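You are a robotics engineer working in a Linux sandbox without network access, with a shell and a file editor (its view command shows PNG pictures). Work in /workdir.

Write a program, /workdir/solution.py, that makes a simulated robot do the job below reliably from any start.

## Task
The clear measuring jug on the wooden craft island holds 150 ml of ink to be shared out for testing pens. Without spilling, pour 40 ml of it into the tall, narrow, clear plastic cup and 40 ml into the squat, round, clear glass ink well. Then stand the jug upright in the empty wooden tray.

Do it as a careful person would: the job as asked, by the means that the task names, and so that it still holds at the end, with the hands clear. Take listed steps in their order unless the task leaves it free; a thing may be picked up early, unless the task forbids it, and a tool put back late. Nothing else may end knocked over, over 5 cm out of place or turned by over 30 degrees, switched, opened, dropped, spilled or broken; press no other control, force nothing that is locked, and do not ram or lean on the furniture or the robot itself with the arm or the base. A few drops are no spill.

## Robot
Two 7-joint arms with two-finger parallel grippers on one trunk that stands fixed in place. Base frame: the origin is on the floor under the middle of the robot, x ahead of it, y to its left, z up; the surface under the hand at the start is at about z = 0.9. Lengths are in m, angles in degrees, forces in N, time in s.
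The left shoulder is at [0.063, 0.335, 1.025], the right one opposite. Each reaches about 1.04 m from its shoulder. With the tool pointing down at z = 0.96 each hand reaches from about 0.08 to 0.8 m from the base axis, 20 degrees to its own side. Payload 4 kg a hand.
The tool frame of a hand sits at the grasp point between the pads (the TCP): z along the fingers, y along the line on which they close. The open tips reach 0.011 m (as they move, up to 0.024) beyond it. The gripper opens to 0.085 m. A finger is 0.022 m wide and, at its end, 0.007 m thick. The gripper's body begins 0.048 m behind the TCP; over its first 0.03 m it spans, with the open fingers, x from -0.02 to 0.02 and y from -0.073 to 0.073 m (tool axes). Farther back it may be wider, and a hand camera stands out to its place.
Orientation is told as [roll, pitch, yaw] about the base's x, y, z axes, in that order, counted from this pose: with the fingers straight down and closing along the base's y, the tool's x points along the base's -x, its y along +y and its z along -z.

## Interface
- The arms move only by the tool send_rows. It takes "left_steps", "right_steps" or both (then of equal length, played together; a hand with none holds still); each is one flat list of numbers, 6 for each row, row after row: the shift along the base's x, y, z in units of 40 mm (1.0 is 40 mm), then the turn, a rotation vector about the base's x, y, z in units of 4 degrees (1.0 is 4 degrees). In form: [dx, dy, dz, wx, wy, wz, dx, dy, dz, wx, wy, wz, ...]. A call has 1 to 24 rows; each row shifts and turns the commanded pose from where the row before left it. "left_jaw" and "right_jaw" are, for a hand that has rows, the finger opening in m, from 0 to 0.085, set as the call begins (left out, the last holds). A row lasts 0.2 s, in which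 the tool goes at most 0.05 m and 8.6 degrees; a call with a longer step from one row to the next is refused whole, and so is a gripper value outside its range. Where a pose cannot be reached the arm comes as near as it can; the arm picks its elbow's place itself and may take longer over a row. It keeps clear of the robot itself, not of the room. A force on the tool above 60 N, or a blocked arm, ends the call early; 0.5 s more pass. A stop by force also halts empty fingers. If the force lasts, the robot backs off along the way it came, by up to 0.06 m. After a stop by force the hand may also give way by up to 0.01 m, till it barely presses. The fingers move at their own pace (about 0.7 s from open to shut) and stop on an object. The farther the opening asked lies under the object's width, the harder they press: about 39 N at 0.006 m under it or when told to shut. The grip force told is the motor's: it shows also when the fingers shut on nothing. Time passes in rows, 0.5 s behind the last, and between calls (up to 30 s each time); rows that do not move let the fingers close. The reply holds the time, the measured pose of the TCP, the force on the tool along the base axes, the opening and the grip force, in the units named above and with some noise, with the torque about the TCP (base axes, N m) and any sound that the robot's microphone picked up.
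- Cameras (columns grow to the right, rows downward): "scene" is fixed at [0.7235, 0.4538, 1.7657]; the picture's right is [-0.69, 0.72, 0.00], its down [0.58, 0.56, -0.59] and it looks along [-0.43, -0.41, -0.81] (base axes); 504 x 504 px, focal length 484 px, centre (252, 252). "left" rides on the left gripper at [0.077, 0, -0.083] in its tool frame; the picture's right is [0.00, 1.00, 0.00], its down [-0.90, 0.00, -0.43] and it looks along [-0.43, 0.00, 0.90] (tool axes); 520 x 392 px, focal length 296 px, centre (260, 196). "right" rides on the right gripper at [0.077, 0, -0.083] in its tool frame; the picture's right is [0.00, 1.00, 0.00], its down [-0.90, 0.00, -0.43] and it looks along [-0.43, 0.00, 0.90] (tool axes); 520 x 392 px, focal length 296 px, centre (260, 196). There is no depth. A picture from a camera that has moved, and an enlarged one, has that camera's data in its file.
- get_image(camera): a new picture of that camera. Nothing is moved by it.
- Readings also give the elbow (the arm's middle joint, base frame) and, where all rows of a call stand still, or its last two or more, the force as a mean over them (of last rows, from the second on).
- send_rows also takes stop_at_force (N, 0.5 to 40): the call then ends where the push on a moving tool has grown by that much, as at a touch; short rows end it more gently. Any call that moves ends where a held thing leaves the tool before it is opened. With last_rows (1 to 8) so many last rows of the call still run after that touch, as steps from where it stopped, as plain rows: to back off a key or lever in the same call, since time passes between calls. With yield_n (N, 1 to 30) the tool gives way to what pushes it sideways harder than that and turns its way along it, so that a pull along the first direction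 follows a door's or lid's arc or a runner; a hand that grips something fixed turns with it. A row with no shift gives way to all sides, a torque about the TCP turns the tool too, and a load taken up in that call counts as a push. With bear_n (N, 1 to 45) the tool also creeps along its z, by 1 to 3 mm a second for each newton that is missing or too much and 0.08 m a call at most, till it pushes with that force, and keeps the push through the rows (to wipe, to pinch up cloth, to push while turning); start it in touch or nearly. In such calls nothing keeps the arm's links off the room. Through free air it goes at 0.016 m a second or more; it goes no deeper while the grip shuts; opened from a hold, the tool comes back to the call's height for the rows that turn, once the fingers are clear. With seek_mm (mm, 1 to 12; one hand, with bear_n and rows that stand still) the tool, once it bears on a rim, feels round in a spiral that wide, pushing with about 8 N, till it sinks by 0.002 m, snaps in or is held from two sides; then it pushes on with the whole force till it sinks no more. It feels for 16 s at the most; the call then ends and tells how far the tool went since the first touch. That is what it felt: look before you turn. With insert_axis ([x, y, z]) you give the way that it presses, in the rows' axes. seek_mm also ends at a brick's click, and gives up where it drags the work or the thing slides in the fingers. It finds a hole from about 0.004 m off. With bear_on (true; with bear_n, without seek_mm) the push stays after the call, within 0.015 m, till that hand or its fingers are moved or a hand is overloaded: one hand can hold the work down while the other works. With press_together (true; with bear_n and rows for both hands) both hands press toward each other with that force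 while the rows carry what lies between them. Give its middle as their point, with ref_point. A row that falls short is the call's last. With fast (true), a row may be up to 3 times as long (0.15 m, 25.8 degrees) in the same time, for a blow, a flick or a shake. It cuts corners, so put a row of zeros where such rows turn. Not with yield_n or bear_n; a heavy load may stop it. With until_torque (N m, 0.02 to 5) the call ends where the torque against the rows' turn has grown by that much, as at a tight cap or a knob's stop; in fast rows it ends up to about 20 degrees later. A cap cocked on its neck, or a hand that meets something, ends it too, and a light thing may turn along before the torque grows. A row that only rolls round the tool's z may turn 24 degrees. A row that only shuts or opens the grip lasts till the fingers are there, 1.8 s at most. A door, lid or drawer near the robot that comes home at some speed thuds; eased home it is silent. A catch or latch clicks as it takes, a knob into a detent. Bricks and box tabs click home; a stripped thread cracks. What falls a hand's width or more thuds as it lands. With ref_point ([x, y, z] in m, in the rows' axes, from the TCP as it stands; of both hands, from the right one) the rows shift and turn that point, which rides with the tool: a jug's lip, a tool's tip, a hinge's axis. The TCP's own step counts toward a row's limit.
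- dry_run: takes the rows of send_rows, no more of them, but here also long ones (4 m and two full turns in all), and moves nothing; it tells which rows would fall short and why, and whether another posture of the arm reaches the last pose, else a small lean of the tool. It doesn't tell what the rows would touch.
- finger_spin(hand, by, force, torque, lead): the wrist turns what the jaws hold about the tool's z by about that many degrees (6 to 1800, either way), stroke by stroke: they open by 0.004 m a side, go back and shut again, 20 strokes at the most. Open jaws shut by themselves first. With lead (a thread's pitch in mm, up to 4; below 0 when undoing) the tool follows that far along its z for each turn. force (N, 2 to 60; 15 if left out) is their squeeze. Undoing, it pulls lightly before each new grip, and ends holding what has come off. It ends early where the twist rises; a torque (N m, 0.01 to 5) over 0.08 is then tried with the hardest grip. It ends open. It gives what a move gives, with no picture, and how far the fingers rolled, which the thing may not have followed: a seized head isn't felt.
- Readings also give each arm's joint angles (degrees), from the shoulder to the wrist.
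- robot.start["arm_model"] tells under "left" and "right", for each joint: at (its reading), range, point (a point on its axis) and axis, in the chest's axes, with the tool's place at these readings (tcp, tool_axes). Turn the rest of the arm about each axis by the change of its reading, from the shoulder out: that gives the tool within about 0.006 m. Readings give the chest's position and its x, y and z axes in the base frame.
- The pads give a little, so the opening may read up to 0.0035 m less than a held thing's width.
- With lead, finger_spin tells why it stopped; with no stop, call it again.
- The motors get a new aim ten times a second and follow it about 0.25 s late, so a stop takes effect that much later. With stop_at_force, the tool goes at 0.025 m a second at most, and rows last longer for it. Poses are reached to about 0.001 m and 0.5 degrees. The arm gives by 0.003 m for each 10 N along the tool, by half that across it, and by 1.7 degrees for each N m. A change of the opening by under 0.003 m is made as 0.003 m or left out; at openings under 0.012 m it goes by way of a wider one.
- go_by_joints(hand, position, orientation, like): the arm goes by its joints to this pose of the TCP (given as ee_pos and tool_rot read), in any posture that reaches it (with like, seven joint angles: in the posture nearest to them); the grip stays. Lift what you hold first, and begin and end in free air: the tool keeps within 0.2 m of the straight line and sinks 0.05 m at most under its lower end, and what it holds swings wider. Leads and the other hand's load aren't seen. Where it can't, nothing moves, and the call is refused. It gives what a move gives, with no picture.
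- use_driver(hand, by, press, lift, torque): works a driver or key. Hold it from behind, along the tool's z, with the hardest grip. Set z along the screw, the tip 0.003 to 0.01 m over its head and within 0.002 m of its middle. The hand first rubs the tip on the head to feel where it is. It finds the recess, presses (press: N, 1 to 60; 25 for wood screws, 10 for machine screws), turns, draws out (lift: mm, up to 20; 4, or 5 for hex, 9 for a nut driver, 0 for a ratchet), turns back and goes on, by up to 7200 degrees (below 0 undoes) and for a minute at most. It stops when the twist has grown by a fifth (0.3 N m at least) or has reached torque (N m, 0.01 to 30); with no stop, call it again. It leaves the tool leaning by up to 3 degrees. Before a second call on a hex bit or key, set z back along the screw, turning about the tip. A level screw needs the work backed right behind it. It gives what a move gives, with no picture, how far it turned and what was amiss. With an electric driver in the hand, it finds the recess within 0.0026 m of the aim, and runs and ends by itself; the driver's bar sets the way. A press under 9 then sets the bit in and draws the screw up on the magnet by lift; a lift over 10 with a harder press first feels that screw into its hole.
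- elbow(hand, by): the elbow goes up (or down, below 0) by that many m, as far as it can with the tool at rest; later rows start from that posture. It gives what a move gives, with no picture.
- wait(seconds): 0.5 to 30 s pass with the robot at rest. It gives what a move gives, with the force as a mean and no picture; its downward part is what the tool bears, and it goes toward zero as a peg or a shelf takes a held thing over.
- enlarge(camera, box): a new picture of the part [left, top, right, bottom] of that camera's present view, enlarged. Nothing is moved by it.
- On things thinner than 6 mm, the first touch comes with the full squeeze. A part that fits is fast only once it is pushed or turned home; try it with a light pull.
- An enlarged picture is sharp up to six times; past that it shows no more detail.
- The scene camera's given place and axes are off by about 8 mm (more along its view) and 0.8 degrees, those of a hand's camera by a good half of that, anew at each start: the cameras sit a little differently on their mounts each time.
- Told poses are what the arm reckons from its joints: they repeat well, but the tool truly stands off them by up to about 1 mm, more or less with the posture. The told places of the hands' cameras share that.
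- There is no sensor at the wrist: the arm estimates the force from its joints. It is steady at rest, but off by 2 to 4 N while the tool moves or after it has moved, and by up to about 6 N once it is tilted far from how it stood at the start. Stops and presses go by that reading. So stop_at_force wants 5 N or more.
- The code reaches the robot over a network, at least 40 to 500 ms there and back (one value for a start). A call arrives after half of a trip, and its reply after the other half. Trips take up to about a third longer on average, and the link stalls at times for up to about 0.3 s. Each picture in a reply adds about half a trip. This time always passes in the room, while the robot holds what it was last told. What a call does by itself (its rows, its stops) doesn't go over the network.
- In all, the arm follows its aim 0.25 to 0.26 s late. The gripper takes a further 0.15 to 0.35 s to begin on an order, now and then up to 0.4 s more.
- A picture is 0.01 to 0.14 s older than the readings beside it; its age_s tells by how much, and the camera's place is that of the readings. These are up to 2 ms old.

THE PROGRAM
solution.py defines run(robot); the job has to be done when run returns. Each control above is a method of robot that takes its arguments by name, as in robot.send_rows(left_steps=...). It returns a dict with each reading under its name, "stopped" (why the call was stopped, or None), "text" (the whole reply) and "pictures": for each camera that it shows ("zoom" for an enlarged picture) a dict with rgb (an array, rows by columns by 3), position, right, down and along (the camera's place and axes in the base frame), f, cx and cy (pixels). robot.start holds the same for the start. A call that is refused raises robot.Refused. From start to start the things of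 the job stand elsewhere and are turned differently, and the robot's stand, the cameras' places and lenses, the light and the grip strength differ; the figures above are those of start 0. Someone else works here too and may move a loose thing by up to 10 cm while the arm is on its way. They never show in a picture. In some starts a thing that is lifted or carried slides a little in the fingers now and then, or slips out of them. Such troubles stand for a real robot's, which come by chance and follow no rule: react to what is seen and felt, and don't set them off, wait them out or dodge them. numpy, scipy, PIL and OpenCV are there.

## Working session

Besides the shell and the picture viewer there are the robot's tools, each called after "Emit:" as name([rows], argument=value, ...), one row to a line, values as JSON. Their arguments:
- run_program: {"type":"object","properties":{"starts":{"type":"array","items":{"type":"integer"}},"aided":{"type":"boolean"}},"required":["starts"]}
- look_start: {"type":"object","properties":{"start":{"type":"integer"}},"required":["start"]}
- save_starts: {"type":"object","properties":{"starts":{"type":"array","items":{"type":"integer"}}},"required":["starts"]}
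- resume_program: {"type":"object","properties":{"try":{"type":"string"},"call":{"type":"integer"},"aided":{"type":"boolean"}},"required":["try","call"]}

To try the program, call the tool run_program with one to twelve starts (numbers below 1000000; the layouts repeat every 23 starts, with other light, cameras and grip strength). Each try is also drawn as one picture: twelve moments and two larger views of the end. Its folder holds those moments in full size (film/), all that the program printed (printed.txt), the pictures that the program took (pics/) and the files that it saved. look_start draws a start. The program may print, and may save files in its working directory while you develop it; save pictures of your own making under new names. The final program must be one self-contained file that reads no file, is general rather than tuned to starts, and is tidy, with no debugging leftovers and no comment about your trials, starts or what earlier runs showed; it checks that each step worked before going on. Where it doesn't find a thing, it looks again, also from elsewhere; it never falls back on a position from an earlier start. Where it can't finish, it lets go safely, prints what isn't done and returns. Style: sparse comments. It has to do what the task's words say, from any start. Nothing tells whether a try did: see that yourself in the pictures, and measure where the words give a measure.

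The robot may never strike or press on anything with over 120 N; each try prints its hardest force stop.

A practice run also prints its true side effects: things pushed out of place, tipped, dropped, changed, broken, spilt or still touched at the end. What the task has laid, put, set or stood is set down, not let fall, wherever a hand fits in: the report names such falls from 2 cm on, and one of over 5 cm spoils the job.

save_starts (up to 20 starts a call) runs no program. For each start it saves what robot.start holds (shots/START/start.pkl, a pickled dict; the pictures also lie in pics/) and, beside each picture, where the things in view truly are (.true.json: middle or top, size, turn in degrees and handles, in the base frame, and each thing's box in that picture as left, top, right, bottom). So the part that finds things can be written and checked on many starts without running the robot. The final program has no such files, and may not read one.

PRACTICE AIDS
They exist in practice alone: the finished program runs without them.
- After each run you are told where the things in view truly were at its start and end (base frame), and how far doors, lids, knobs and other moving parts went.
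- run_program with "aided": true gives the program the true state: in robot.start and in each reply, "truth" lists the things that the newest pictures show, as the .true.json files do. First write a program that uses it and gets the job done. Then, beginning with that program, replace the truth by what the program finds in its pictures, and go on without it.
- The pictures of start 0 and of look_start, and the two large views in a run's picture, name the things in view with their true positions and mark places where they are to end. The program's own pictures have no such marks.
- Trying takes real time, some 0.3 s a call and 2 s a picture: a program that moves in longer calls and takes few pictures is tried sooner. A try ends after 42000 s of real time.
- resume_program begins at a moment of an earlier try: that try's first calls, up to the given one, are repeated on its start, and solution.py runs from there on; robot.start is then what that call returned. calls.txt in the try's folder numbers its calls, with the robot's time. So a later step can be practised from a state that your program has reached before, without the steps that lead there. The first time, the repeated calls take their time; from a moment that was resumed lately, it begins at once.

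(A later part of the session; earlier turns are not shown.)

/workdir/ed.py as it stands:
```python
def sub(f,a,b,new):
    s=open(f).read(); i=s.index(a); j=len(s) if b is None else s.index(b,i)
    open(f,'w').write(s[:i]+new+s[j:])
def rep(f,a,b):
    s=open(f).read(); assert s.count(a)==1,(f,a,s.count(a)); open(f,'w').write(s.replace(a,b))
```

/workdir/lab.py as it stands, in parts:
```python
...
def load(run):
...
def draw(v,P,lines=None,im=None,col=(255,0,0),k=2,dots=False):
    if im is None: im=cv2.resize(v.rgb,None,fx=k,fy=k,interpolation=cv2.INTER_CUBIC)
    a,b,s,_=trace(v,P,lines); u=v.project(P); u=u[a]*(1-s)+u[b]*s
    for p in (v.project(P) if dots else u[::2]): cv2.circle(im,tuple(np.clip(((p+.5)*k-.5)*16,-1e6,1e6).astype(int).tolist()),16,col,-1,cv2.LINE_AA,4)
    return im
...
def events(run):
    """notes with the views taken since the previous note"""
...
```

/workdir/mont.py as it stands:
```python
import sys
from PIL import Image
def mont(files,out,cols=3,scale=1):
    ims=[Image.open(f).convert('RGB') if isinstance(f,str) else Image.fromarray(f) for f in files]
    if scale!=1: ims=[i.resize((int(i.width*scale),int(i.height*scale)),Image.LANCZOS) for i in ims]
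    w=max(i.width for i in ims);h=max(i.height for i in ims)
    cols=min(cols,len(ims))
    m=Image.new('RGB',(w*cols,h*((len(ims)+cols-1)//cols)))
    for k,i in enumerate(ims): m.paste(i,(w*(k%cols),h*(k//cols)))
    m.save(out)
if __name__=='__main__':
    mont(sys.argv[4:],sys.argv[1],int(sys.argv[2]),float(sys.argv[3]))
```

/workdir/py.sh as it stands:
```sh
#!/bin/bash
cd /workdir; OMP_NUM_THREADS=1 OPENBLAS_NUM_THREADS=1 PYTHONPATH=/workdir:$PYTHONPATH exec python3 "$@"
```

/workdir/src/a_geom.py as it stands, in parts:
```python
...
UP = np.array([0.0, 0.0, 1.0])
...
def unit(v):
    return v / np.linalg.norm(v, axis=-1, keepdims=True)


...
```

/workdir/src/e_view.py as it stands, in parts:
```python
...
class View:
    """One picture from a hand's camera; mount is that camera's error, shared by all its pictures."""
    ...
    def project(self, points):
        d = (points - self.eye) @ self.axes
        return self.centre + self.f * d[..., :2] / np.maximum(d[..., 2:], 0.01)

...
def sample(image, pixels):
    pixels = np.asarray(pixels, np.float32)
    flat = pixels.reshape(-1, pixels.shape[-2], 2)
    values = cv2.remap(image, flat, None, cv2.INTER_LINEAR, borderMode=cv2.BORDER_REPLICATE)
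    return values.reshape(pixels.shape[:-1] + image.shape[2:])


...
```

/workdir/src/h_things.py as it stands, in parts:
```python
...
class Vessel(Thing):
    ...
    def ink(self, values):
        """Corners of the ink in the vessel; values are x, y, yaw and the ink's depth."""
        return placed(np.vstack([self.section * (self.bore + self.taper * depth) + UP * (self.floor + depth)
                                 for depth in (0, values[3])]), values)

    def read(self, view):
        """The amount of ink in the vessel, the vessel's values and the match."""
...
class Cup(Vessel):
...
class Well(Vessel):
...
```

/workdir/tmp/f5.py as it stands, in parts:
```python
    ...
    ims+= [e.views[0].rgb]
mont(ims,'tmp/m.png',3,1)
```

Emit:
run_program(starts=[230,231,232,233,234,235,236,237,238,239,240,241], aided=true)

```text
start 230: the program ran to its end; ended at 280 s after 113 calls; force stops 0; side effects: none; picture: runs/013_start230/film.png
truly, at the start (base frame, m): measuring jug middle [0.447, 0.284, 0.972], turned 126.0 degrees; pen cup middle [0.523, 0.05, 0.942], turned 6.0 degrees; ink well middle [0.325, 0.09, 0.923], turned 130.0 degrees; finished work tray middle [0.369, -0.186, 0.917], turned -3.0 degrees; paste pump middle [0.415, -0.4, 1.044], slid to -0.0 (shut 0.0, open 0.013); paste dispenser middle [0.396, -0.4, 0.956], turned 90.0 degrees; ink swab middle [0.6, 0.134, 0.904], turned 90.0 degrees; swatch card middle [0.65, -0.01, 0.901], turned 0.0 degrees; paste pot middle [0.496, -0.4, 0.923], turned 0.0 degrees
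truly, at the end (base frame, m): measuring jug middle [0.35, -0.176, 0.98], turned 43.0 degrees; pen cup middle [0.523, 0.05, 0.942], turned 6.0 degrees; ink well middle [0.325, 0.09, 0.923], turned 130.0 degrees; finished work tray middle [0.369, -0.186, 0.917], turned -2.0 degrees; paste pump middle [0.415, -0.4, 1.044], slid to -0.0 (shut 0.0, open 0.013); paste dispenser middle [0.396, -0.4, 0.956], turned 90.0 degrees; paste pot middle [0.496, -0.4, 0.923], turned 0.0 degrees; wrapping cloth middle [0.46, 0.57, 0.9], its own corners [[0.299, 0.391, 0.9], [0.639, 0.409, 0.9], [0.621, 0.749, 0.9], [0.281, 0.731, 0.9]], 100% lying open
truly, parts that move: paste pump slides from 0 (shut) to 13 (open) mm: -0 at the start, -0 to -0 on the way, -0 at the end
the fingers did not close on the handle; planning anew
done 39.5 39.9
279.9 real 2036

start 231: the program ran to its end; ended at 195 s after 85 calls; force stops 0; side effects: none; picture: runs/013_start231/film.png
truly, at the start (base frame, m): measuring jug middle [0.593, 0.257, 0.972], turned -85.0 degrees; pen cup middle [0.387, 0.183, 0.942], turned -120.0 degrees; ink well middle [0.573, -0.069, 0.923], turned -24.0 degrees; finished work tray middle [0.484, -0.22, 0.917], turned 0.0 degrees; paste pump middle [0.503, -0.4, 1.044], slid to -0.0 (shut 0.0, open 0.013); wrapping cloth middle [0.56, 0.57, 0.9], its own corners [[0.399, 0.391, 0.9], [0.739, 0.409, 0.9], [0.721, 0.749, 0.9], [0.381, 0.731, 0.9]], 100% lying open; paste dispenser middle [0.484, -0.4, 0.956], turned 90.0 degrees
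truly, at the end (base frame, m): measuring jug middle [0.432, -0.231, 0.98], turned 78.0 degrees; pen cup middle [0.387, 0.183, 0.942], turned -120.0 degrees; ink well middle [0.573, -0.069, 0.923], turned -24.0 degrees; finished work tray middle [0.484, -0.22, 0.917], turned 0.0 degrees; paste pump middle [0.503, -0.4, 1.044], slid to -0.0 (shut 0.0, open 0.013); paste dispenser middle [0.484, -0.4, 0.956], turned 90.0 degrees; paste pot middle [0.584, -0.4, 0.923], turned 0.0 degrees; wrapping cloth middle [0.56, 0.57, 0.9], its own corners [[0.399, 0.391, 0.9], [0.739, 0.409, 0.9], [0.721, 0.749, 0.9], [0.381, 0.731, 0.9]], 100% lying open
truly, parts that move: paste pump slides from 0 (shut) to 13 (open) mm: -0 at the start, -0 to -0 on the way, -0 at the end
done 41.1 40.6
194.6 real 2067

start 232: the program ran to its end; ended at 685 s after 277 calls; force stops 0; side effects: jug tipped; jug is still touched; picture: runs/013_start232/film.png
truly, at the start (base frame, m): measuring jug middle [0.491, 0.344, 0.972], turned -84.0 degrees; pen cup middle [0.324, -0.164, 0.942], turned -149.0 degrees; ink well middle [0.377, 0.07, 0.923], turned 2.0 degrees; finished work tray middle [0.48, -0.307, 0.917], turned 0.0 degrees; ink swab middle [0.65, 0.184, 0.904], turned 90.0 degrees; paste dispenser middle [0.48, -0.487, 0.956], turned 90.0 degrees
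truly, at the end (base frame, m): measuring jug middle [0.243, -0.251, 1.031], turned -131.0 degrees; pen cup middle [0.324, -0.164, 0.942], turned -150.0 degrees; ink well middle [0.377, 0.07, 0.923], turned 2.0 degrees; finished work tray middle [0.48, -0.307, 0.917], turned 0.0 degrees; paste pump middle [0.499, -0.487, 1.044], slid to -0.0 (shut 0.0, open 0.013); paste dispenser middle [0.48, -0.487, 0.956], turned 90.0 degrees
truly, parts that move: paste pump slides from 0 (shut) to 13 (open) mm: -0 at the start, -0 to -0 on the way, -0 at the end
the cup is now 0.007 m from where it was; planning anew
the cup is now 0.000 m from where it was; planning anew
the cup is now 0.000 m from where it was; planning anew
the cup is now 0.000 m from where it was; planning anew
the cup is now 0.000 m from where it was; planning anew
the cup is now 0.000 m from where it was; planning anew
the cup is now 0.000 m from where it was; planning anew
the cup is now 0.007 m from where it was; planning anew
the cup is now 0.007 m from where it was; planning anew
the cup is now 0.001 m from where it was; planning anew
the cup is now 0.000 m from where it was; planning anew
the cup is now 0.000 m from where it was; planning anew
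the cup is now 0.000 m from where it was; planning anew
the cup is now 0.000 m from where it was; planning anew
<run_path>.Failed: the right arm could not make way
683.4 real 2298

start 233: the program ran to its end; ended at 251 s after 106 calls; force stops 0; side effects: none; picture: runs/013_start233/film.png
truly, at the start (base frame, m): measuring jug middle [0.452, 0.29, 0.972], turned -137.0 degrees; pen cup middle [0.424, 0.073, 0.942], turned -96.0 degrees; ink well middle [0.631, -0.134, 0.923], turned -28.0 degrees; finished work tray middle [0.53, -0.34, 0.917], turned 0.0 degrees; paste pump middle [0.549, -0.52, 1.044], slid to -0.0 (shut 0.0, open 0.013)
truly, at the end (base frame, m): measuring jug middle [0.525, -0.35, 0.98], turned 74.0 degrees; pen cup middle [0.424, 0.073, 0.942], turned -96.0 degrees; ink well middle [0.631, -0.134, 0.923], turned -28.0 degrees; finished work tray middle [0.53, -0.34, 0.917], turned 0.0 degrees; paste pump middle [0.549, -0.52, 1.044], slid to -0.0 (shut 0.0, open 0.013); paste dispenser middle [0.53, -0.52, 0.956], turned 90.0 degrees
truly, parts that move: paste pump slides from 0 (shut) to 13 (open) mm: -0 at the start, -0 to -0 on the way, -0 at the end
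done 49.6 42.2
250.5 real 2154

start 234: the program ran to its end; ended at 188 s after 77 calls; force stops 0; side effects: none; picture: runs/013_start234/film.png
truly, at the start (base frame, m): measuring jug middle [0.514, 0.24, 0.972], turned -164.0 degrees; pen cup middle [0.36, 0.182, 0.942], turned -48.0 degrees; ink well middle [0.533, 0.078, 0.923], turned 112.0 degrees; finished work tray middle [0.454, -0.15, 0.917], turned 138.0 degrees; paste pump middle [0.499, -0.363, 1.044], slid to -0.0 (shut 0.0, open 0.013); paste dispenser middle [0.48, -0.363, 0.956], turned 90.0 degrees
truly, at the end (base frame, m): measuring jug middle [0.421, -0.132, 0.98], turned 62.0 degrees; pen cup middle [0.36, 0.182, 0.942], turned -48.0 degrees; ink well middle [0.533, 0.078, 0.923], turned 112.0 degrees; finished work tray middle [0.454, -0.15, 0.917], turned 138.0 degrees; paste pump middle [0.499, -0.363, 1.044], slid to -0.0 (shut 0.0, open 0.013); paste dispenser middle [0.48, -0.363, 0.956], turned 90.0 degrees; paste pot middle [0.58, -0.363, 0.923], turned 0.0 degrees
truly, parts that move: paste pump slides from 0 (shut) to 13 (open) mm: -0 at the start, -0 to -0 on the way, -0 at the end
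done 41.6 38.8
187.5 real 2091

start 235: the program ran to its end; ended at 246 s after 106 calls; force stops 0; side effects: none; picture: runs/013_start235/film.png
truly, at the start (base frame, m): measuring jug middle [0.571, 0.282, 0.972], turned 24.0 degrees; pen cup middle [0.453, 0.078, 0.942], turned 53.0 degrees; ink well middle [0.45, -0.01, 0.923], turned 59.0 degrees; finished work tray middle [0.544, -0.215, 0.917], turned -175.0 degrees; paste pump middle [0.549, -0.437, 1.044], slid to -0.0 (shut 0.0, open 0.013); paste dispenser middle [0.53, -0.437, 0.956], turned 90.0 degrees
truly, at the end (base frame, m): measuring jug middle [0.55, -0.211, 0.98], turned -140.0 degrees; pen cup middle [0.453, 0.078, 0.942], turned 53.0 degrees; ink well middle [0.45, -0.01, 0.923], turned 59.0 degrees; finished work tray middle [0.544, -0.215, 0.917], turned -175.0 degrees; paste pump middle [0.549, -0.437, 1.044], slid to -0.0 (shut 0.0, open 0.013); paste dispenser middle [0.53, -0.437, 0.956], turned 90.0 degrees; wrapping cloth middle [0.56, 0.57, 0.9], its own corners [[0.399, 0.391, 0.9], [0.739, 0.409, 0.9], [0.721, 0.749, 0.9], [0.381, 0.731, 0.9]], 100% lying open; paste pot middle [0.63, -0.437, 0.923], turned 0.0 degrees
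truly, parts that move: paste pump slides from 0 (shut) to 13 (open) mm: -0 at the start, -0 to -0 on the way, -0 at the end
done 45.9 40.8
246.4 real 2307

start 236: the program ran to its end; ended at 212 s after 87 calls; force stops 0; side effects: none; picture: runs/013_start236/film.png
truly, at the start (base frame, m): measuring jug middle [0.416, 0.281, 0.972], turned 17.0 degrees; pen cup middle [0.535, 0.158, 0.942], turned 176.0 degrees; ink well middle [0.427, 0.127, 0.923], turned -173.0 degrees; finished work tray middle [0.445, -0.083, 0.917], turned -109.0 degrees; swatch card middle [0.7, -0.01, 0.901], turned 0.0 degrees; ink swab middle [0.65, 0.134, 0.904], turned 90.0 degrees; paste dispenser middle [0.402, -0.4, 0.956], turned 90.0 degrees; wrapping cloth middle [0.51, 0.57, 0.9], its own corners [[0.349, 0.391, 0.9], [0.689, 0.409, 0.9], [0.671, 0.749, 0.9], [0.331, 0.731, 0.9]], 100% lying open; paste pot middle [0.502, -0.4, 0.923], turned 0.0 degrees; blue paint cake middle [0.8, -0.09, 0.908], turned 0.0 degrees
truly, at the end (base frame, m): measuring jug middle [0.443, -0.089, 0.98], turned 43.0 degrees; pen cup middle [0.535, 0.158, 0.942], turned 176.0 degrees; ink well middle [0.427, 0.127, 0.923], turned -173.0 degrees; finished work tray middle [0.445, -0.083, 0.917], turned -109.0 degrees; paste pump middle [0.421, -0.4, 1.044], slid to -0.0 (shut 0.0, open 0.013); paste dispenser middle [0.402, -0.4, 0.956], turned 90.0 degrees; paste pot middle [0.502, -0.4, 0.923], turned 0.0 degrees; wrapping cloth middle [0.51, 0.57, 0.9], its own corners [[0.349, 0.391, 0.9], [0.689, 0.409, 0.9], [0.671, 0.749, 0.9], [0.331, 0.731, 0.9]], 100% lying open
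truly, parts that move: paste pump slides from 0 (shut) to 13 (open) mm: -0 at the start, -0 to -0 on the way, -0 at the end
done 46.4 43.3
211.9 real 2288

start 237: the program ran to its end; ended at 213 s after 88 calls; force stops 0; side effects: none; picture: runs/013_start237/film.png
truly, at the start (base frame, m): measuring jug middle [0.517, 0.251, 0.972], turned 121.0 degrees; pen cup middle [0.449, 0.044, 0.942], turned -160.0 degrees; ink well middle [0.597, 0.088, 0.923], turned -72.0 degrees; finished work tray middle [0.528, -0.176, 0.917], turned -48.0 degrees; paste pump middle [0.52, -0.4, 1.044], slid to -0.0 (shut 0.0, open 0.013); paste dispenser middle [0.501, -0.4, 0.956], turned 90.0 degrees; ink swab middle [0.7, 0.134, 0.904], turned 90.0 degrees
truly, at the end (base frame, m): measuring jug middle [0.481, -0.137, 0.98], turned 63.0 degrees; pen cup middle [0.449, 0.044, 0.942], turned -160.0 degrees; ink well middle [0.597, 0.088, 0.923], turned -72.0 degrees; finished work tray middle [0.528, -0.176, 0.917], turned -48.0 degrees; paste pump middle [0.52, -0.4, 1.044], slid to -0.0 (shut 0.0, open 0.013); paste dispenser middle [0.501, -0.4, 0.956], turned 90.0 degrees; paste pot middle [0.601, -0.4, 0.923], turned 0.0 degrees; wrapping cloth middle [0.56, 0.57, 0.9], its own corners [[0.399, 0.391, 0.9], [0.739, 0.409, 0.9], [0.721, 0.749, 0.9], [0.381, 0.731, 0.9]], 100% lying open
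truly, parts that move: paste pump slides from 0 (shut) to 13 (open) mm: -0 at the start, -0 to -0 on the way, -0 at the end
done 43.4 41.8
213.3 real 2274

start 238: the program ran to its end; ended at 234 s after 91 calls; force stops 0; side effects: none; picture: runs/013_start238/film.png
truly, at the start (base frame, m): measuring jug middle [0.503, 0.285, 0.972], turned 89.0 degrees; pen cup middle [0.406, 0.109, 0.942], turned 153.0 degrees; ink well middle [0.526, 0.129, 0.923], turned -138.0 degrees; finished work tray middle [0.387, -0.098, 0.917], turned 160.0 degrees; paste pump middle [0.449, -0.36, 1.044], slid to -0.0 (shut 0.0, open 0.013); paste dispenser middle [0.43, -0.36, 0.956], turned 90.0 degrees; swatch card middle [0.65, -0.01, 0.901], turned 0.0 degrees; paste pot middle [0.53, -0.36, 0.923], turned 0.0 degrees; ink swab middle [0.6, 0.134, 0.904], turned 90.0 degrees
truly, at the end (base frame, m): measuring jug middle [0.379, -0.102, 0.98], turned 27.0 degrees; pen cup middle [0.406, 0.109, 0.942], turned 153.0 degrees; ink well middle [0.526, 0.129, 0.923], turned -138.0 degrees; finished work tray middle [0.387, -0.098, 0.917], turned 161.0 degrees; paste pump middle [0.449, -0.36, 1.044], slid to -0.0 (shut 0.0, open 0.013); paste dispenser middle [0.43, -0.36, 0.956], turned 90.0 degrees; paste pot middle [0.53, -0.36, 0.923], turned 0.0 degrees; wrapping cloth middle [0.46, 0.57, 0.9], its own corners [[0.299, 0.391, 0.9], [0.639, 0.409, 0.9], [0.621, 0.749, 0.9], [0.281, 0.731, 0.9]], 100% lying open
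truly, parts that move: paste pump slides from 0 (shut) to 13 (open) mm: -0 at the start, -0 to -0 on the way, -0 at the end
done 44.3 37.6
234.2 real 2219

start 239: the program ran to its end; ended at 235 s after 105 calls; force stops 0; side effects: none; picture: runs/013_start239/film.png
truly, at the start (base frame, m): measuring jug middle [0.587, 0.308, 0.972], turned 179.0 degrees; pen cup middle [0.575, 0.015, 0.942], turned 102.0 degrees; ink well middle [0.572, 0.152, 0.923], turned 42.0 degrees; finished work tray middle [0.543, -0.213, 0.917], turned 168.0 degrees; paste pump middle [0.498, -0.4, 1.044], slid to -0.0 (shut 0.0, open 0.013); paste dispenser middle [0.479, -0.4, 0.956], turned 90.0 degrees; wrapping cloth middle [0.56, 0.57, 0.9], its own corners [[0.399, 0.391, 0.9], [0.739, 0.409, 0.9], [0.721, 0.749, 0.9], [0.381, 0.731, 0.9]], 100% lying open
truly, at the end (base frame, m): measuring jug middle [0.541, -0.223, 0.98], turned 60.0 degrees; pen cup middle [0.575, 0.015, 0.942], turned 102.0 degrees; ink well middle [0.572, 0.152, 0.923], turned 42.0 degrees; finished work tray middle [0.543, -0.213, 0.917], turned 168.0 degrees; paste pump middle [0.498, -0.4, 1.044], slid to -0.0 (shut 0.0, open 0.013); paste dispenser middle [0.479, -0.4, 0.956], turned 90.0 degrees; paste pot middle [0.579, -0.4, 0.923], turned 0.0 degrees; wrapping cloth middle [0.56, 0.57, 0.9], its own corners [[0.399, 0.391, 0.9], [0.739, 0.409, 0.9], [0.721, 0.749, 0.9], [0.381, 0.731, 0.9]], 100% lying open
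truly, parts that move: paste pump slides from 0 (shut) to 13 (open) mm: -0 at the start, -0 to -0 on the way, -0 at the end
done 43.8 41.7
235.1 real 2266

start 240: the program ran to its end; ended at 248 s after 98 calls; force stops 0; side effects: none; picture: runs/013_start240/film.png
truly, at the start (base frame, m): measuring jug middle [0.413, 0.205, 0.972], turned -78.0 degrees; pen cup middle [0.486, -0.152, 0.942], turned 167.0 degrees; ink well middle [0.343, -0.081, 0.923], turned 93.0 degrees; finished work tray middle [0.43, -0.305, 0.917], turned 0.0 degrees; paste pump middle [0.449, -0.485, 1.044], slid to -0.0 (shut 0.0, open 0.013); ink swab middle [0.6, 0.084, 0.904], turned 90.0 degrees; paste dispenser middle [0.43, -0.485, 0.956], turned 90.0 degrees; swatch card middle [0.65, -0.06, 0.901], turned 0.0 degrees
truly, at the end (base frame, m): measuring jug middle [0.429, -0.308, 0.98], turned 110.0 degrees; pen cup middle [0.486, -0.152, 0.942], turned 167.0 degrees; ink well middle [0.343, -0.081, 0.923], turned 93.0 degrees; finished work tray middle [0.43, -0.305, 0.917], turned 0.0 degrees; paste pump middle [0.449, -0.485, 1.044], slid to -0.0 (shut 0.0, open 0.013); paste dispenser middle [0.43, -0.485, 0.956], turned 90.0 degrees; wrapping cloth middle [0.46, 0.52, 0.9], its own corners [[0.299, 0.341, 0.9], [0.639, 0.359, 0.9], [0.621, 0.699, 0.9], [0.281, 0.681, 0.9]], 100% lying open; paste pot middle [0.53, -0.485, 0.923], turned 0.0 degrees
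truly, parts that move: paste pump slides from 0 (shut) to 13 (open) mm: -0 at the start, -0 to -0 on the way, -0 at the end
the tray is now 0.005 m from where it was; planning anew
done 48.4 39.3
247.4 real 2152

start 241: the program ran to its end; ended at 234 s after 87 calls; force stops 0; side effects: none; picture: runs/013_start241/film.png
truly, at the start (base frame, m): measuring jug middle [0.449, 0.201, 0.972], turned -150.0 degrees; pen cup middle [0.288, -0.033, 0.942], turned 144.0 degrees; ink well middle [0.453, -0.056, 0.923], turned -21.0 degrees; finished work tray middle [0.465, -0.261, 0.917], turned 7.0 degrees; paste pump middle [0.386, -0.45, 1.044], slid to -0.0 (shut 0.0, open 0.013); paste dispenser middle [0.367, -0.45, 0.956], turned 90.0 degrees; ink swab middle [0.6, 0.084, 0.904], turned 90.0 degrees; paste pot middle [0.467, -0.45, 0.923], turned 0.0 degrees; swatch card middle [0.65, -0.06, 0.901], turned 0.0 degrees
truly, at the end (base frame, m): measuring jug middle [0.471, -0.269, 0.98], turned 121.0 degrees; pen cup middle [0.288, -0.033, 0.942], turned 144.0 degrees; ink well middle [0.453, -0.056, 0.923], turned -21.0 degrees; finished work tray middle [0.465, -0.261, 0.917], turned 7.0 degrees; paste pump middle [0.386, -0.45, 1.044], slid to -0.0 (shut 0.0, open 0.013); paste dispenser middle [0.367, -0.45, 0.956], turned 90.0 degrees; paste pot middle [0.467, -0.45, 0.923], turned 0.0 degrees; wrapping cloth middle [0.46, 0.52, 0.9], its own corners [[0.299, 0.341, 0.9], [0.639, 0.359, 0.9], [0.621, 0.699, 0.9], [0.281, 0.681, 0.9]], 100% lying open
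truly, parts that move: paste pump slides from 0 (shut) to 13 (open) mm: -0 at the start, -0 to -0 on the way, -0 at the end
done 47.9 41.6
233.4 real 2351
```

```bash
cd /workdir
for n in 230 231 233 234 235 236 237 238 239 240 241; do echo "== $n"; grep -E "dose|hold" runs/013_start$n/notes.txt | sed -E 's/ +/ /g; s/hold //; s/tilt //'; done | cut -c1-70
```

```text
== 230
192 p[ 0 -2 0] V147 m0.19 50.7/51 e[-2 0 0] w49.2
197 p[ 0 0 -1] V150 m0.20 49.8/50 e[-1 -1 0] w49.2
205 dose 71.80 V147 was 0.0 now 14.3 m0.21 b100
205 p[ 0 -1 -1] V132 m0.21 49.9/50 e[-1 -1 0] w49.2
214 dose 73.60 V133 was 14.3 now 39.5 m0.27 b112
225 p[ 0 1 -1] V113 m0.23 49.8/50 e[-1 0 0] w49.2
230 p[ 0 0 -1] V112 m0.22 50.3/50 e[-2 -1 0] w49.2
237 dose 75.30 V108 was 0.0 now 23.4 m0.43 b109
237 p[ 0 0 -1] V92 m0.22 50.3/50 e[-2 0 0] w49.2
246 dose 76.55 V84 was 23.4 now 39.9 m0.44 b108
260 p[0 0 1] V81 m0.23 0.4/1 e[-1 0 0] w48.8
== 231
84 p[1 1 0] V148 m0.16 50.0/50 e[ 0 -1 0] w49.3
89 p[ 1 2 -2] V147 m0.17 50.2/50 e[ 0 -2 0] w49.3
97 dose 71.75 V148 was 0.0 now 15.2 m0.24 b100
97 p[ 1 2 -1] V130 m0.18 50.3/50 e[ 0 -2 0] w49.3
106 dose 73.50 V133 was 15.2 now 41.1 m0.34 b111
123 p[1 1 0] V112 m0.18 50.8/50 e[-1 0 0] w49.3
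129 p[0 1 0] V112 m0.20 48.8/50 e[-1 -1 -1] w49.3
137 dose 75.25 V107 was 0.0 now 25.6 m0.39 b107
137 p[-1 2 1] V85 m0.17 52.0/52 e[ 0 -1 0] w48.3
149 dose 76.15 V81 was 25.6 now 36.9 m0.36 b102
149 p[-2 3 3] V75 m0.14 49.5/50 e[-1 -1 1] w47.6
158 dose 75.85 V70 was 36.9 now 40.6 m0.37 b107
173 p[-1 1 8] V88 m0.12 0.4/2 e[-2 1 -1] w46.9
== 233
82 p[-1 0 2] V148 m0.17 49.4/51 e[0 1 0] w48.8
87 p[-1 0 2] V148 m0.17 50.4/51 e[-1 0 0] w48.8
94 dose 71.75 V148 was 0.0 now 23.8 m0.25 b100
94 p[-1 -1 1] V122 m0.18 50.4/51 e[-1 0 0] w48.8
103 dose 72.70 V125 was 23.8 now 49.6 m0.38 b99
128 p[1 1 2] V110 m0.18 1.2/2 e[ 0 2 -1] w48.8
184 p[0 1 2] V101 m0.18 50.5/51 e[ 1 0 -1] w49.1
189 p[0 0 1] V103 m0.17 50.1/50 e[ 0 0 -2] w48.8
196 dose 74.85 V99 was 0.0 now 17.0 m0.41 b89
196 p[1 0 2] V89 m0.15 50.2/51 e[ 0 0 -1] w48.8
206 dose 77.00 V82 was 17.0 now 35.1 m0.40 b99
206 p[1 1 1] V70 m0.15 50.5/51 e[ 0 0 -1] w48.8
215 dose 76.60 V64 was 35.1 now 42.2 m0.40 b105
227 p[1 1 2] V78 m0.23 0.6/1 e[ 0 -1 -2] w48.8
== 234
85 p[2 1 1] V137 m0.15 54.0/54 e[-2 -1 0] w48.8
91 p[1 0 0] V146 m0.18 50.7/51 e[-2 -1 1] w48.8
99 dose 72.55 V137 was 0.0 now 24.1 m0.21 b100
99 p[2 0 0] V121 m0.17 50.2/50 e[-2 -1 0] w48.8
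109 dose 73.50 V113 was 24.1 now 41.6 m0.20 b98
126 p[2 3 0] V106 m0.18 50.7/51 e[-1 -2 1] w48.8
130 p[2 2 1] V106 m0.19 50.7/51 e[-1 -1 1] w48.8
138 dose 75.60 V95 was 0.0 now 23.1 m0.38 b96
138 p[2 1 1] V85 m0.17 50.3/50 e[-1 0 1] w48.8
148 dose 77.00 V72 was 23.1 now 38.8 m0.38 b96
166 p[-1 0 4] V69 m0.12 1.1/1 e[-2 1 3] w48.0
== 235
82 p[ 0 -1 6] V146 m0.15 52.3/53 e[-1 0 0] w47.9
87 p[ 0 -2 5] V153 m0.15 50.7/51 e[-1 0 0] w47.9
94 dose 71.90 V146 was 0.0 now 14.1 m0.26 b100
94 p[-1 0 5] V127 m0.14 50.1/50 e[-2 1 0] w47.5
103 dose 73.70 V132 was 14.1 now 35.7 m0.32 b113
103 p[ 0 -1 4] V105 m0.14 50.4/50 e[-1 0 2] w47.5
112 dose 73.30 V110 was 35.7 now 45.9 m0.35 b114
126 p[ 0 -2 6] V107 m0.14 49.2/50 e[-1 1 0] w47.5
131 p[-1 0 5] V99 m0.16 49.7/50 e[-1 0 2] w47.5
138 dose 75.85 V100 was 0.0 now 19.2 m0.42 b107
138 p[-1 -1 6] V82 m0.16 49.6/50 e[-1 0 2] w47.5
148 dose 77.65 V81 was 19.2 now 40.8 m0.39 b113
173 p[ 0 -3 5] V84 m0.17 0.2/1 e[-1 -1 0] w47.5
226 p[ 1 0 -1] V59 m0.24 0.3/0 e[1 0 1] w49.3
== 236
91 p[1 2 0] V152 m0.20 50.4/50 e[ 0 -1 -1] w49.2
96 p[1 2 0] V151 m0.23 50.0/50 e[-1 -1 0] w49.2
104 dose 71.45 V152 was 0.0 now 12.5 m0.26 b100
104 p[1 1 0] V135 m0.23 50.5/50 e[-1 0 -1] w49.2
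114 dose 73.20 V140 was 12.5 now 30.1 m0.23 b114
114 p[1 1 0] V118 m0.22 50.2/50 e[ 0 -1 0] w49.2
124 dose 73.55 V122 was 30.1 now 46.4 m0.35 b120
140 p[1 1 0] V107 m0.24 50.0/50 e[ 0 0 -1] w48.9
145 p[1 1 0] V104 m0.19 52.1/52 e[ 0 -2 1] w48.3
154 dose 75.65 V106 was 0.0 now 19.6 m0.43 b112
154 p[ 1 1 -1] V88 m0.18 50.2/50 e[-1 -2 2] w48.3
164 dose 77.40 V86 was 19.6 now 36.3 m0.41 b117
164 p[1 1 0] V72 m0.19 49.9/50 e[-1 -1 2] w48.3
174 dose 76.90 V69 was 36.3 now 43.3 m0.40 b121
190 p[ 2 -2 7] V71 m0.14 0.1/1 e[-3 1 1] w45.6
== 237
92 p[-1 0 0] V159 m0.18 50.4/51 e[ 0 -2 1] w48.6
97 p[ 0 0 -2] V154 m0.20 50.3/50 e[ 0 -3 2] w48.6
104 dose 71.00 V159 was 0.0 now 11.8 m0.18 b100
104 p[-1 1 1] V141 m0.20 49.5/51 e[ 0 -2 1] w48.6
114 dose 72.75 V147 was 11.8 now 37.1 m0.27 b115
114 p[-1 1 1] V121 m0.21 49.6/50 e[ 0 -3 1] w48.6
123 dose 72.15 V122 was 37.1 now 43.4 m0.31 b112
139 p[-1 0 -1] V114 m0.20 50.1/50 e[-1 -2 1] w48.6
143 p[-1 -1 -2] V110 m0.24 50.6/50 e[-1 -4 2] w48.6
151 dose 74.60 V116 was 0.0 now 19.5 m0.41 b108
151 p[ 0 0 -2] V94 m0.24 50.6/50 e[-1 -3 1] w48.6
160 dose 76.20 V96 was 19.5 now 36.1 m0.40 b112
160 p[ 0 0 -1] V77 m0.23 50.8/51 e[-1 -3 2] w48.6
169 dose 75.80 V80 was 36.1 now 41.8 m0.41 b117
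191 p[-1 0 1] V80 m0.17 0.3/1 e[ 0 -1 1] w48.6
== 238
115 p[ 1 1 -1] V153 m0.20 51.7/51 e[ 0 -2 0] w48.6
121 p[ 1 2 -2] V151 m0.21 50.2/49 e[-1 -2 1] w48.6
130 dose 71.45 V153 was 0.0 now 8.0 m0.29 b100
130 p[ 1 2 -2] V138 m0.21 49.8/49 e[ 0 -2 1] w48.6
141 dose 73.35 V145 was 8.0 now 26.2 m0.26 b122
141 p[ 1 2 -2] V123 m0.19 50.2/50 e[ 0 -2 1] w48.6
152 dose 74.10 V126 was 26.2 now 44.3 m0.37 b127
171 p[ 1 3 -3] V109 m0.21 50.0/49 e[ 1 -2 1] w48.6
176 p[ 1 3 -3] V109 m0.20 50.0/49 e[ 1 -2 1] w48.6
185 dose 76.05 V108 was 0.0 now 21.8 m0.41 b122
185 p[ 1 3 -2] V92 m0.19 50.0/50 e[ 1 -2 1] w48.6
196 dose 77.50 V86 was 21.8 now 37.6 m0.42 b123
210 p[0 1 2] V86 m0.21 2.2/1 e[ 0 -1 1] w48.6
== 239
72 p[-1 1 -1] V158 m0.18 50.3/50 e[-1 -3 2] w48.8
77 p[0 1 0] V157 m0.18 49.9/50 e[ 0 -2 0] w48.8
84 dose 71.10 V158 was 0.0 now 10.4 m0.24 b100
84 p[0 1 0] V145 m0.17 50.1/50 e[ 0 -2 0] w48.8
93 dose 72.85 V147 was 10.4 now 27.8 m0.25 b117
93 p[-1 1 0] V127 m0.18 50.2/50 e[ 0 -2 0] w48.8
102 dose 73.45 V130 was 27.8 now 43.8 m0.38 b123
119 p[0 1 0] V114 m0.18 50.2/50 e[ 1 -2 1] w48.8
123 p[0 3 4] V119 m0.15 49.0/50 e[ 1 -1 -1] w48.8
131 dose 75.40 V114 was 0.0 now 27.4 m0.39 b118
131 p[0 2 3] V92 m0.15 50.3/51 e[ 1 -1 -1] w48.8
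140 dose 76.05 V86 was 27.4 now 41.7 m0.39 b111
171 p[-1 1 2] V82 m0.17 0.6/1 e[2 0 0] w48.8
216 p[-1 -1 0] V74 m0.19 0.7/1 e[-1 1 0] w49.1
== 240
105 p[ 0 0 -2] V162 m0.16 51.4/51 e[-2 -1 1] w49.2
110 p[ 0 1 -2] V152 m0.17 50.3/50 e[-1 -1 2] w49.2
117 dose 70.80 V162 was 0.0 now 7.8 m0.29 b100
117 p[ 0 0 -2] V142 m0.17 50.8/50 e[-1 -1 2] w49.2
126 dose 72.65 V154 was 7.8 now 28.9 m0.36 b121
126 p[ 0 0 -2] V127 m0.18 51.1/50 e[-1 0 2] w49.2
136 dose 73.10 V133 was 28.9 now 48.4 m0.31 b123
159 p[1 2 7] V93 m0.11 51.5/52 e[ 0 1 -2] w48.4
165 p[1 1 5] V104 m0.10 50.7/50 e[0 0 0] w48.4
173 dose 75.20 V114 was 0.0 now 16.2 m0.46 b115
173 p[1 2 8] V79 m0.10 48.9/50 e[ 0 1 -1] w48.4
184 dose 77.20 V98 was 16.2 now 39.3 m0.41 b125
229 p[1 3 2] V75 m0.15 1.0/1 e[0 0 4] w48.4
== 241
103 p[1 0 2] V154 m0.25 50.7/51 e[ 1 0 -1] w48.8
109 p[ 1 -1 2] V151 m0.23 50.2/50 e[ 0 0 -1] w48.8
118 dose 71.35 V154 was 0.0 now 16.4 m0.22 b100
118 p[ 2 -1 2] V138 m0.24 50.2/50 e[ 0 0 -2] w48.8
129 dose 73.05 V138 was 16.4 now 13.8 m0.21 b109
129 p[ 2 -1 2] V120 m0.25 50.1/50 e[ 0 -1 -1] w48.8
141 dose 73.25 V138 was 16.4 now 47.9 m0.30 b113
158 p[1 0 0] V107 m0.24 50.6/50 e[ 1 -1 0] w48.8
163 p[ 1 -1 1] V107 m0.23 50.3/50 e[ 0 -1 -1] w48.8
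172 dose 75.00 V106 was 0.0 now 17.1 m0.37 b102
172 p[1 0 1] V92 m0.23 50.6/51 e[ 0 -1 0] w48.8
183 dose 76.95 V89 was 17.1 now 34.0 m0.39 b110
183 p[1 1 1] V75 m0.24 50.9/51 e[ 0 -1 -1] w48.8
194 dose 76.75 V72 was 34.0 now 41.6 m0.36 b117
209 p[ 1 -1 2] V78 m0.27 0.1/1 e[ 0 -1 0] w48.8
```

```bash
cd /workdir && cat > tmp/g0.py <<'E'
from lab import *
# cache the dose views
D=[]
for run in sorted(glob.glob('runs/013_*')):
    for e in events(run):
        if e.kind=='dose' or (e.kind=='confirm' and e.name in('cup','ink well')):
            v=e.views[-1]; v.mount=v.mount.copy(); v.log=None
            D.append(dict(run=run[-3:],kind=e.kind,name=e.name,view=v,values=e.values[e.name],now=getattr(e,'now',0),truth=e.truth,state=e.state))
pickle.dump([{**d,'view':d['view'].__dict__} for d in D],open('tmp/doses013.pkl','wb')); print(len(D))
E
./py.sh tmp/g0.py; cat >> lab.py <<'E'
def cached(f):
    D=pickle.load(open(f,'rb'))
    for d in D:
        v=View.__new__(View); v.__dict__.update(d['view']); v.log=np.log(v.rgb.astype(np.float32)+12); d['view']=v
    return D
def upright(v,place,im=None,w=.07,h=.1,res=.00027,z0=-.015):
    a=unit((place-v.eye)*[1,1,0]); r=np.cross(a,UP); d=unit(place+.02*UP-v.eye); u=np.cross(r,d)
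    g=place+(np.arange(0,w,res)-w/2)[None,:,None]*r+(np.arange(0,h,res)[::-1]+z0-.005)[:,None,None]*u
    return sample(v.rgb if im is None else im,v.project(g))
E
cat > tmp/g1.py <<'E'
from lab import *
ims=[]
for d in cached('tmp/doses013.pkl'):
    if d['kind']=='dose' and d['name']=='cup':
        c=Cup(); c.values=d['values']; v=d['view']; a,x,m=c.read(v); depth=a/1e6/4/c.bore**2
        im=draw(v,c.ink([*x,depth]),None,None,(0,255,0),1)
        im=upright(v,c.place,im,w=.06,h=.08).copy(); cv2.putText(im,'%s %.1f %.2f'%(d['run'],a,m),(2,14),0,.5,(255,255,255),1); ims.append(im)
mont(ims,'tmp/m.png',8,1)
E
./py.sh tmp/g1.py
```

```text
121
```

View /workdir/tmp/m.png

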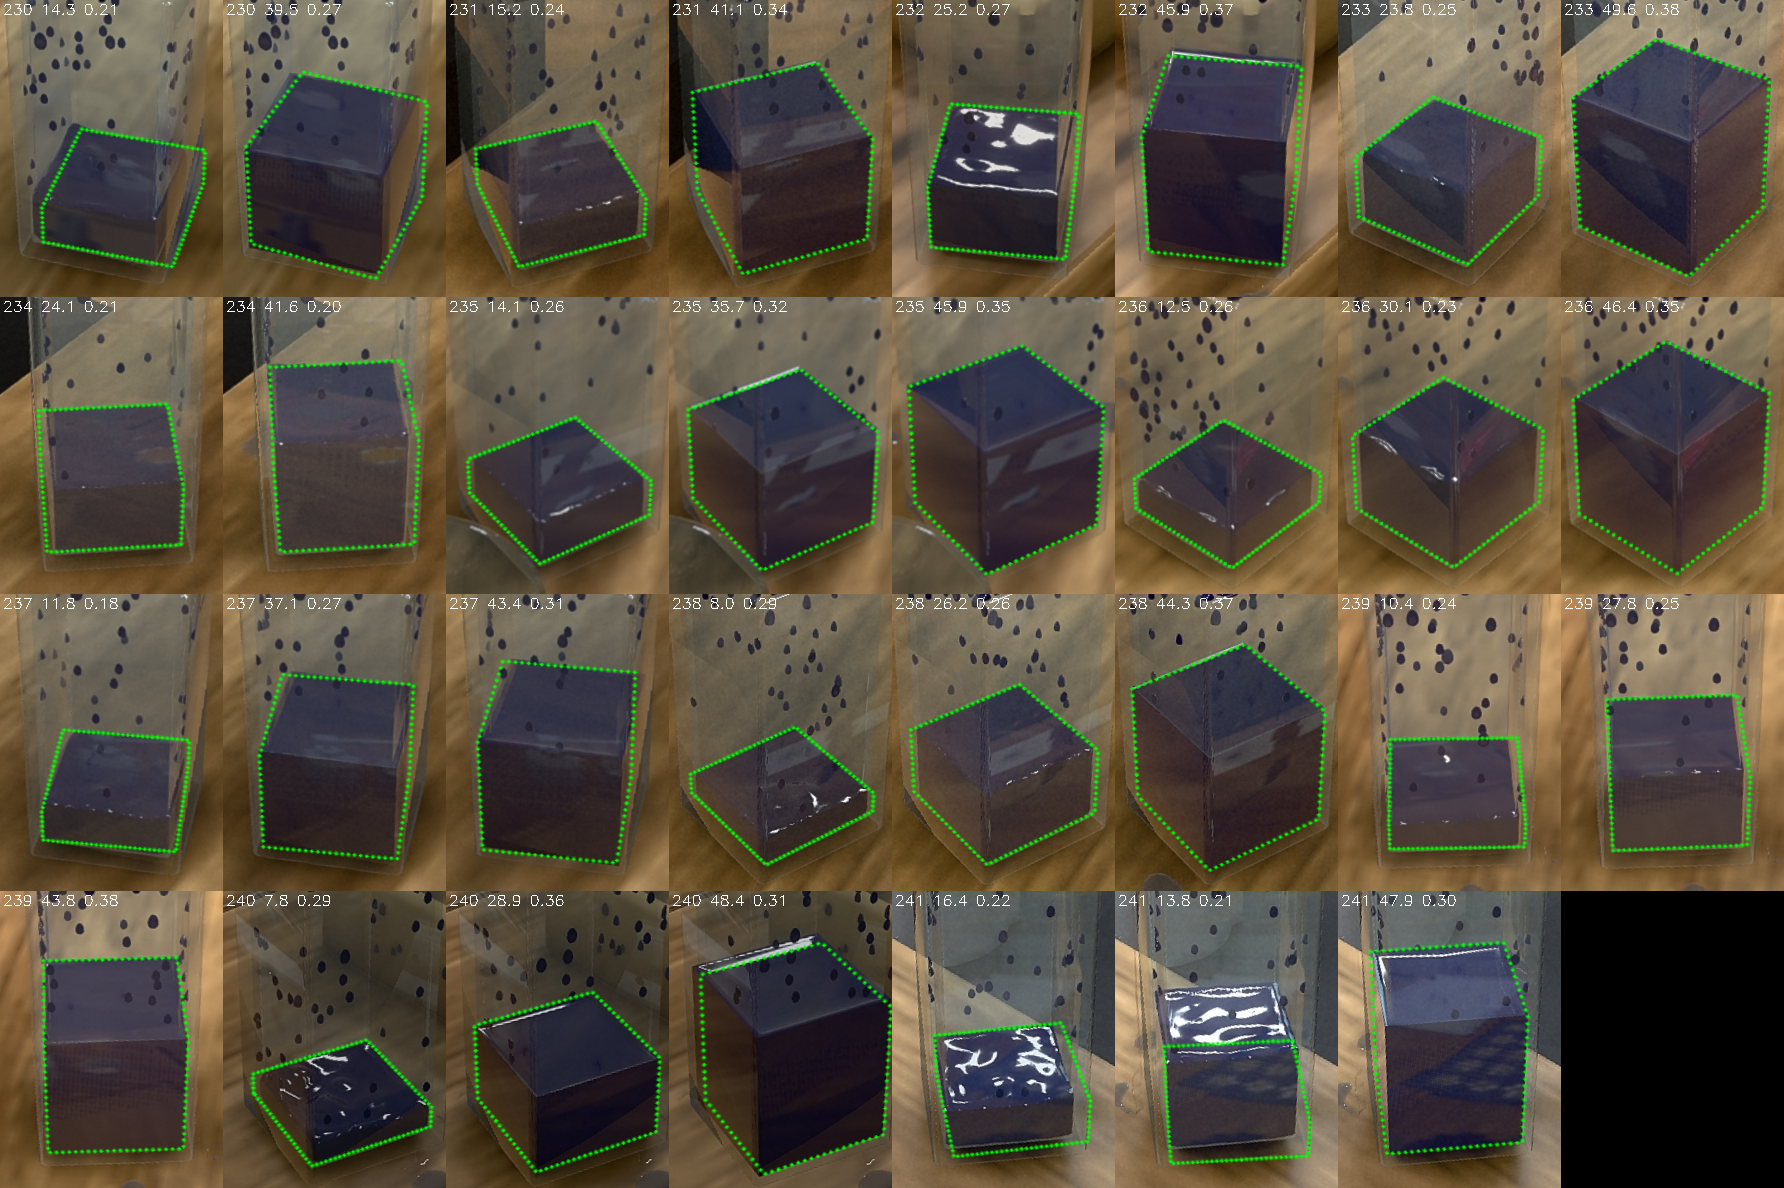

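```bash
cd /workdir && cat > tmp/g2.py <<'E'
from lab import *
ims=[]
for d in cached('tmp/doses013.pkl'):
    if d['kind']=='dose' and d['name']!='cup':
        c=Well(); c.values=d['values']; v=d['view']; a,x,m=c.read(v); ds=np.arange(0,.04,.0001); depth=np.interp(a,1e6*c.area*(c.bore+c.taper*ds/2)**2*ds,ds)
        im=draw(v,c.ink([*x,depth]),None,None,(0,255,0),1)
        im=upright(v,c.place,im,w=.07,h=.065,res=.00028,z0=-.017).copy(); cv2.putText(im,'%s %.1f %.2f'%(d['run'],a,m),(2,14),0,.5,(255,255,255),1); ims.append(im)
mont(ims,'tmp/m.png',7,1)
E
./py.sh tmp/g2.py; grep -n "" runs/013_start236/calls.txt | sed -n '28,60p' | cut -c1-90
```

```text
28:28 96.3 s send_rows
29:29 96.5 s enlarge
30:30 97.0 s get_image
31:31 97.4 s enlarge
32:32 104.5 s send_rows
33:33 106.2 s wait
34:34 106.5 s enlarge
35:35 107.1 s get_image
36:36 107.5 s enlarge
37:37 114.5 s send_rows
38:38 116.3 s wait
39:39 116.5 s enlarge
40:40 117.1 s get_image
41:41 117.5 s enlarge
42:42 124.2 s send_rows
43:43 125.9 s wait
44:44 126.2 s enlarge
45:45 132.4 s send_rows
46:46 135.2 s send_rows
47:47 137.7 s go_by_joints
48:48 138.0 s get_image
49:49 138.4 s enlarge
50:50 140.4 s send_rows
51:51 140.7 s get_image
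52:52 141.1 s enlarge
53:53 145.1 s send_rows
54:54 145.4 s enlarge
55:55 145.8 s get_image
56:56 146.1 s enlarge
57:57 149.7 s send_rows
58:58 154.2 s send_rows
59:59 156.0 s wait
60:60 156.2 s enlarge
```

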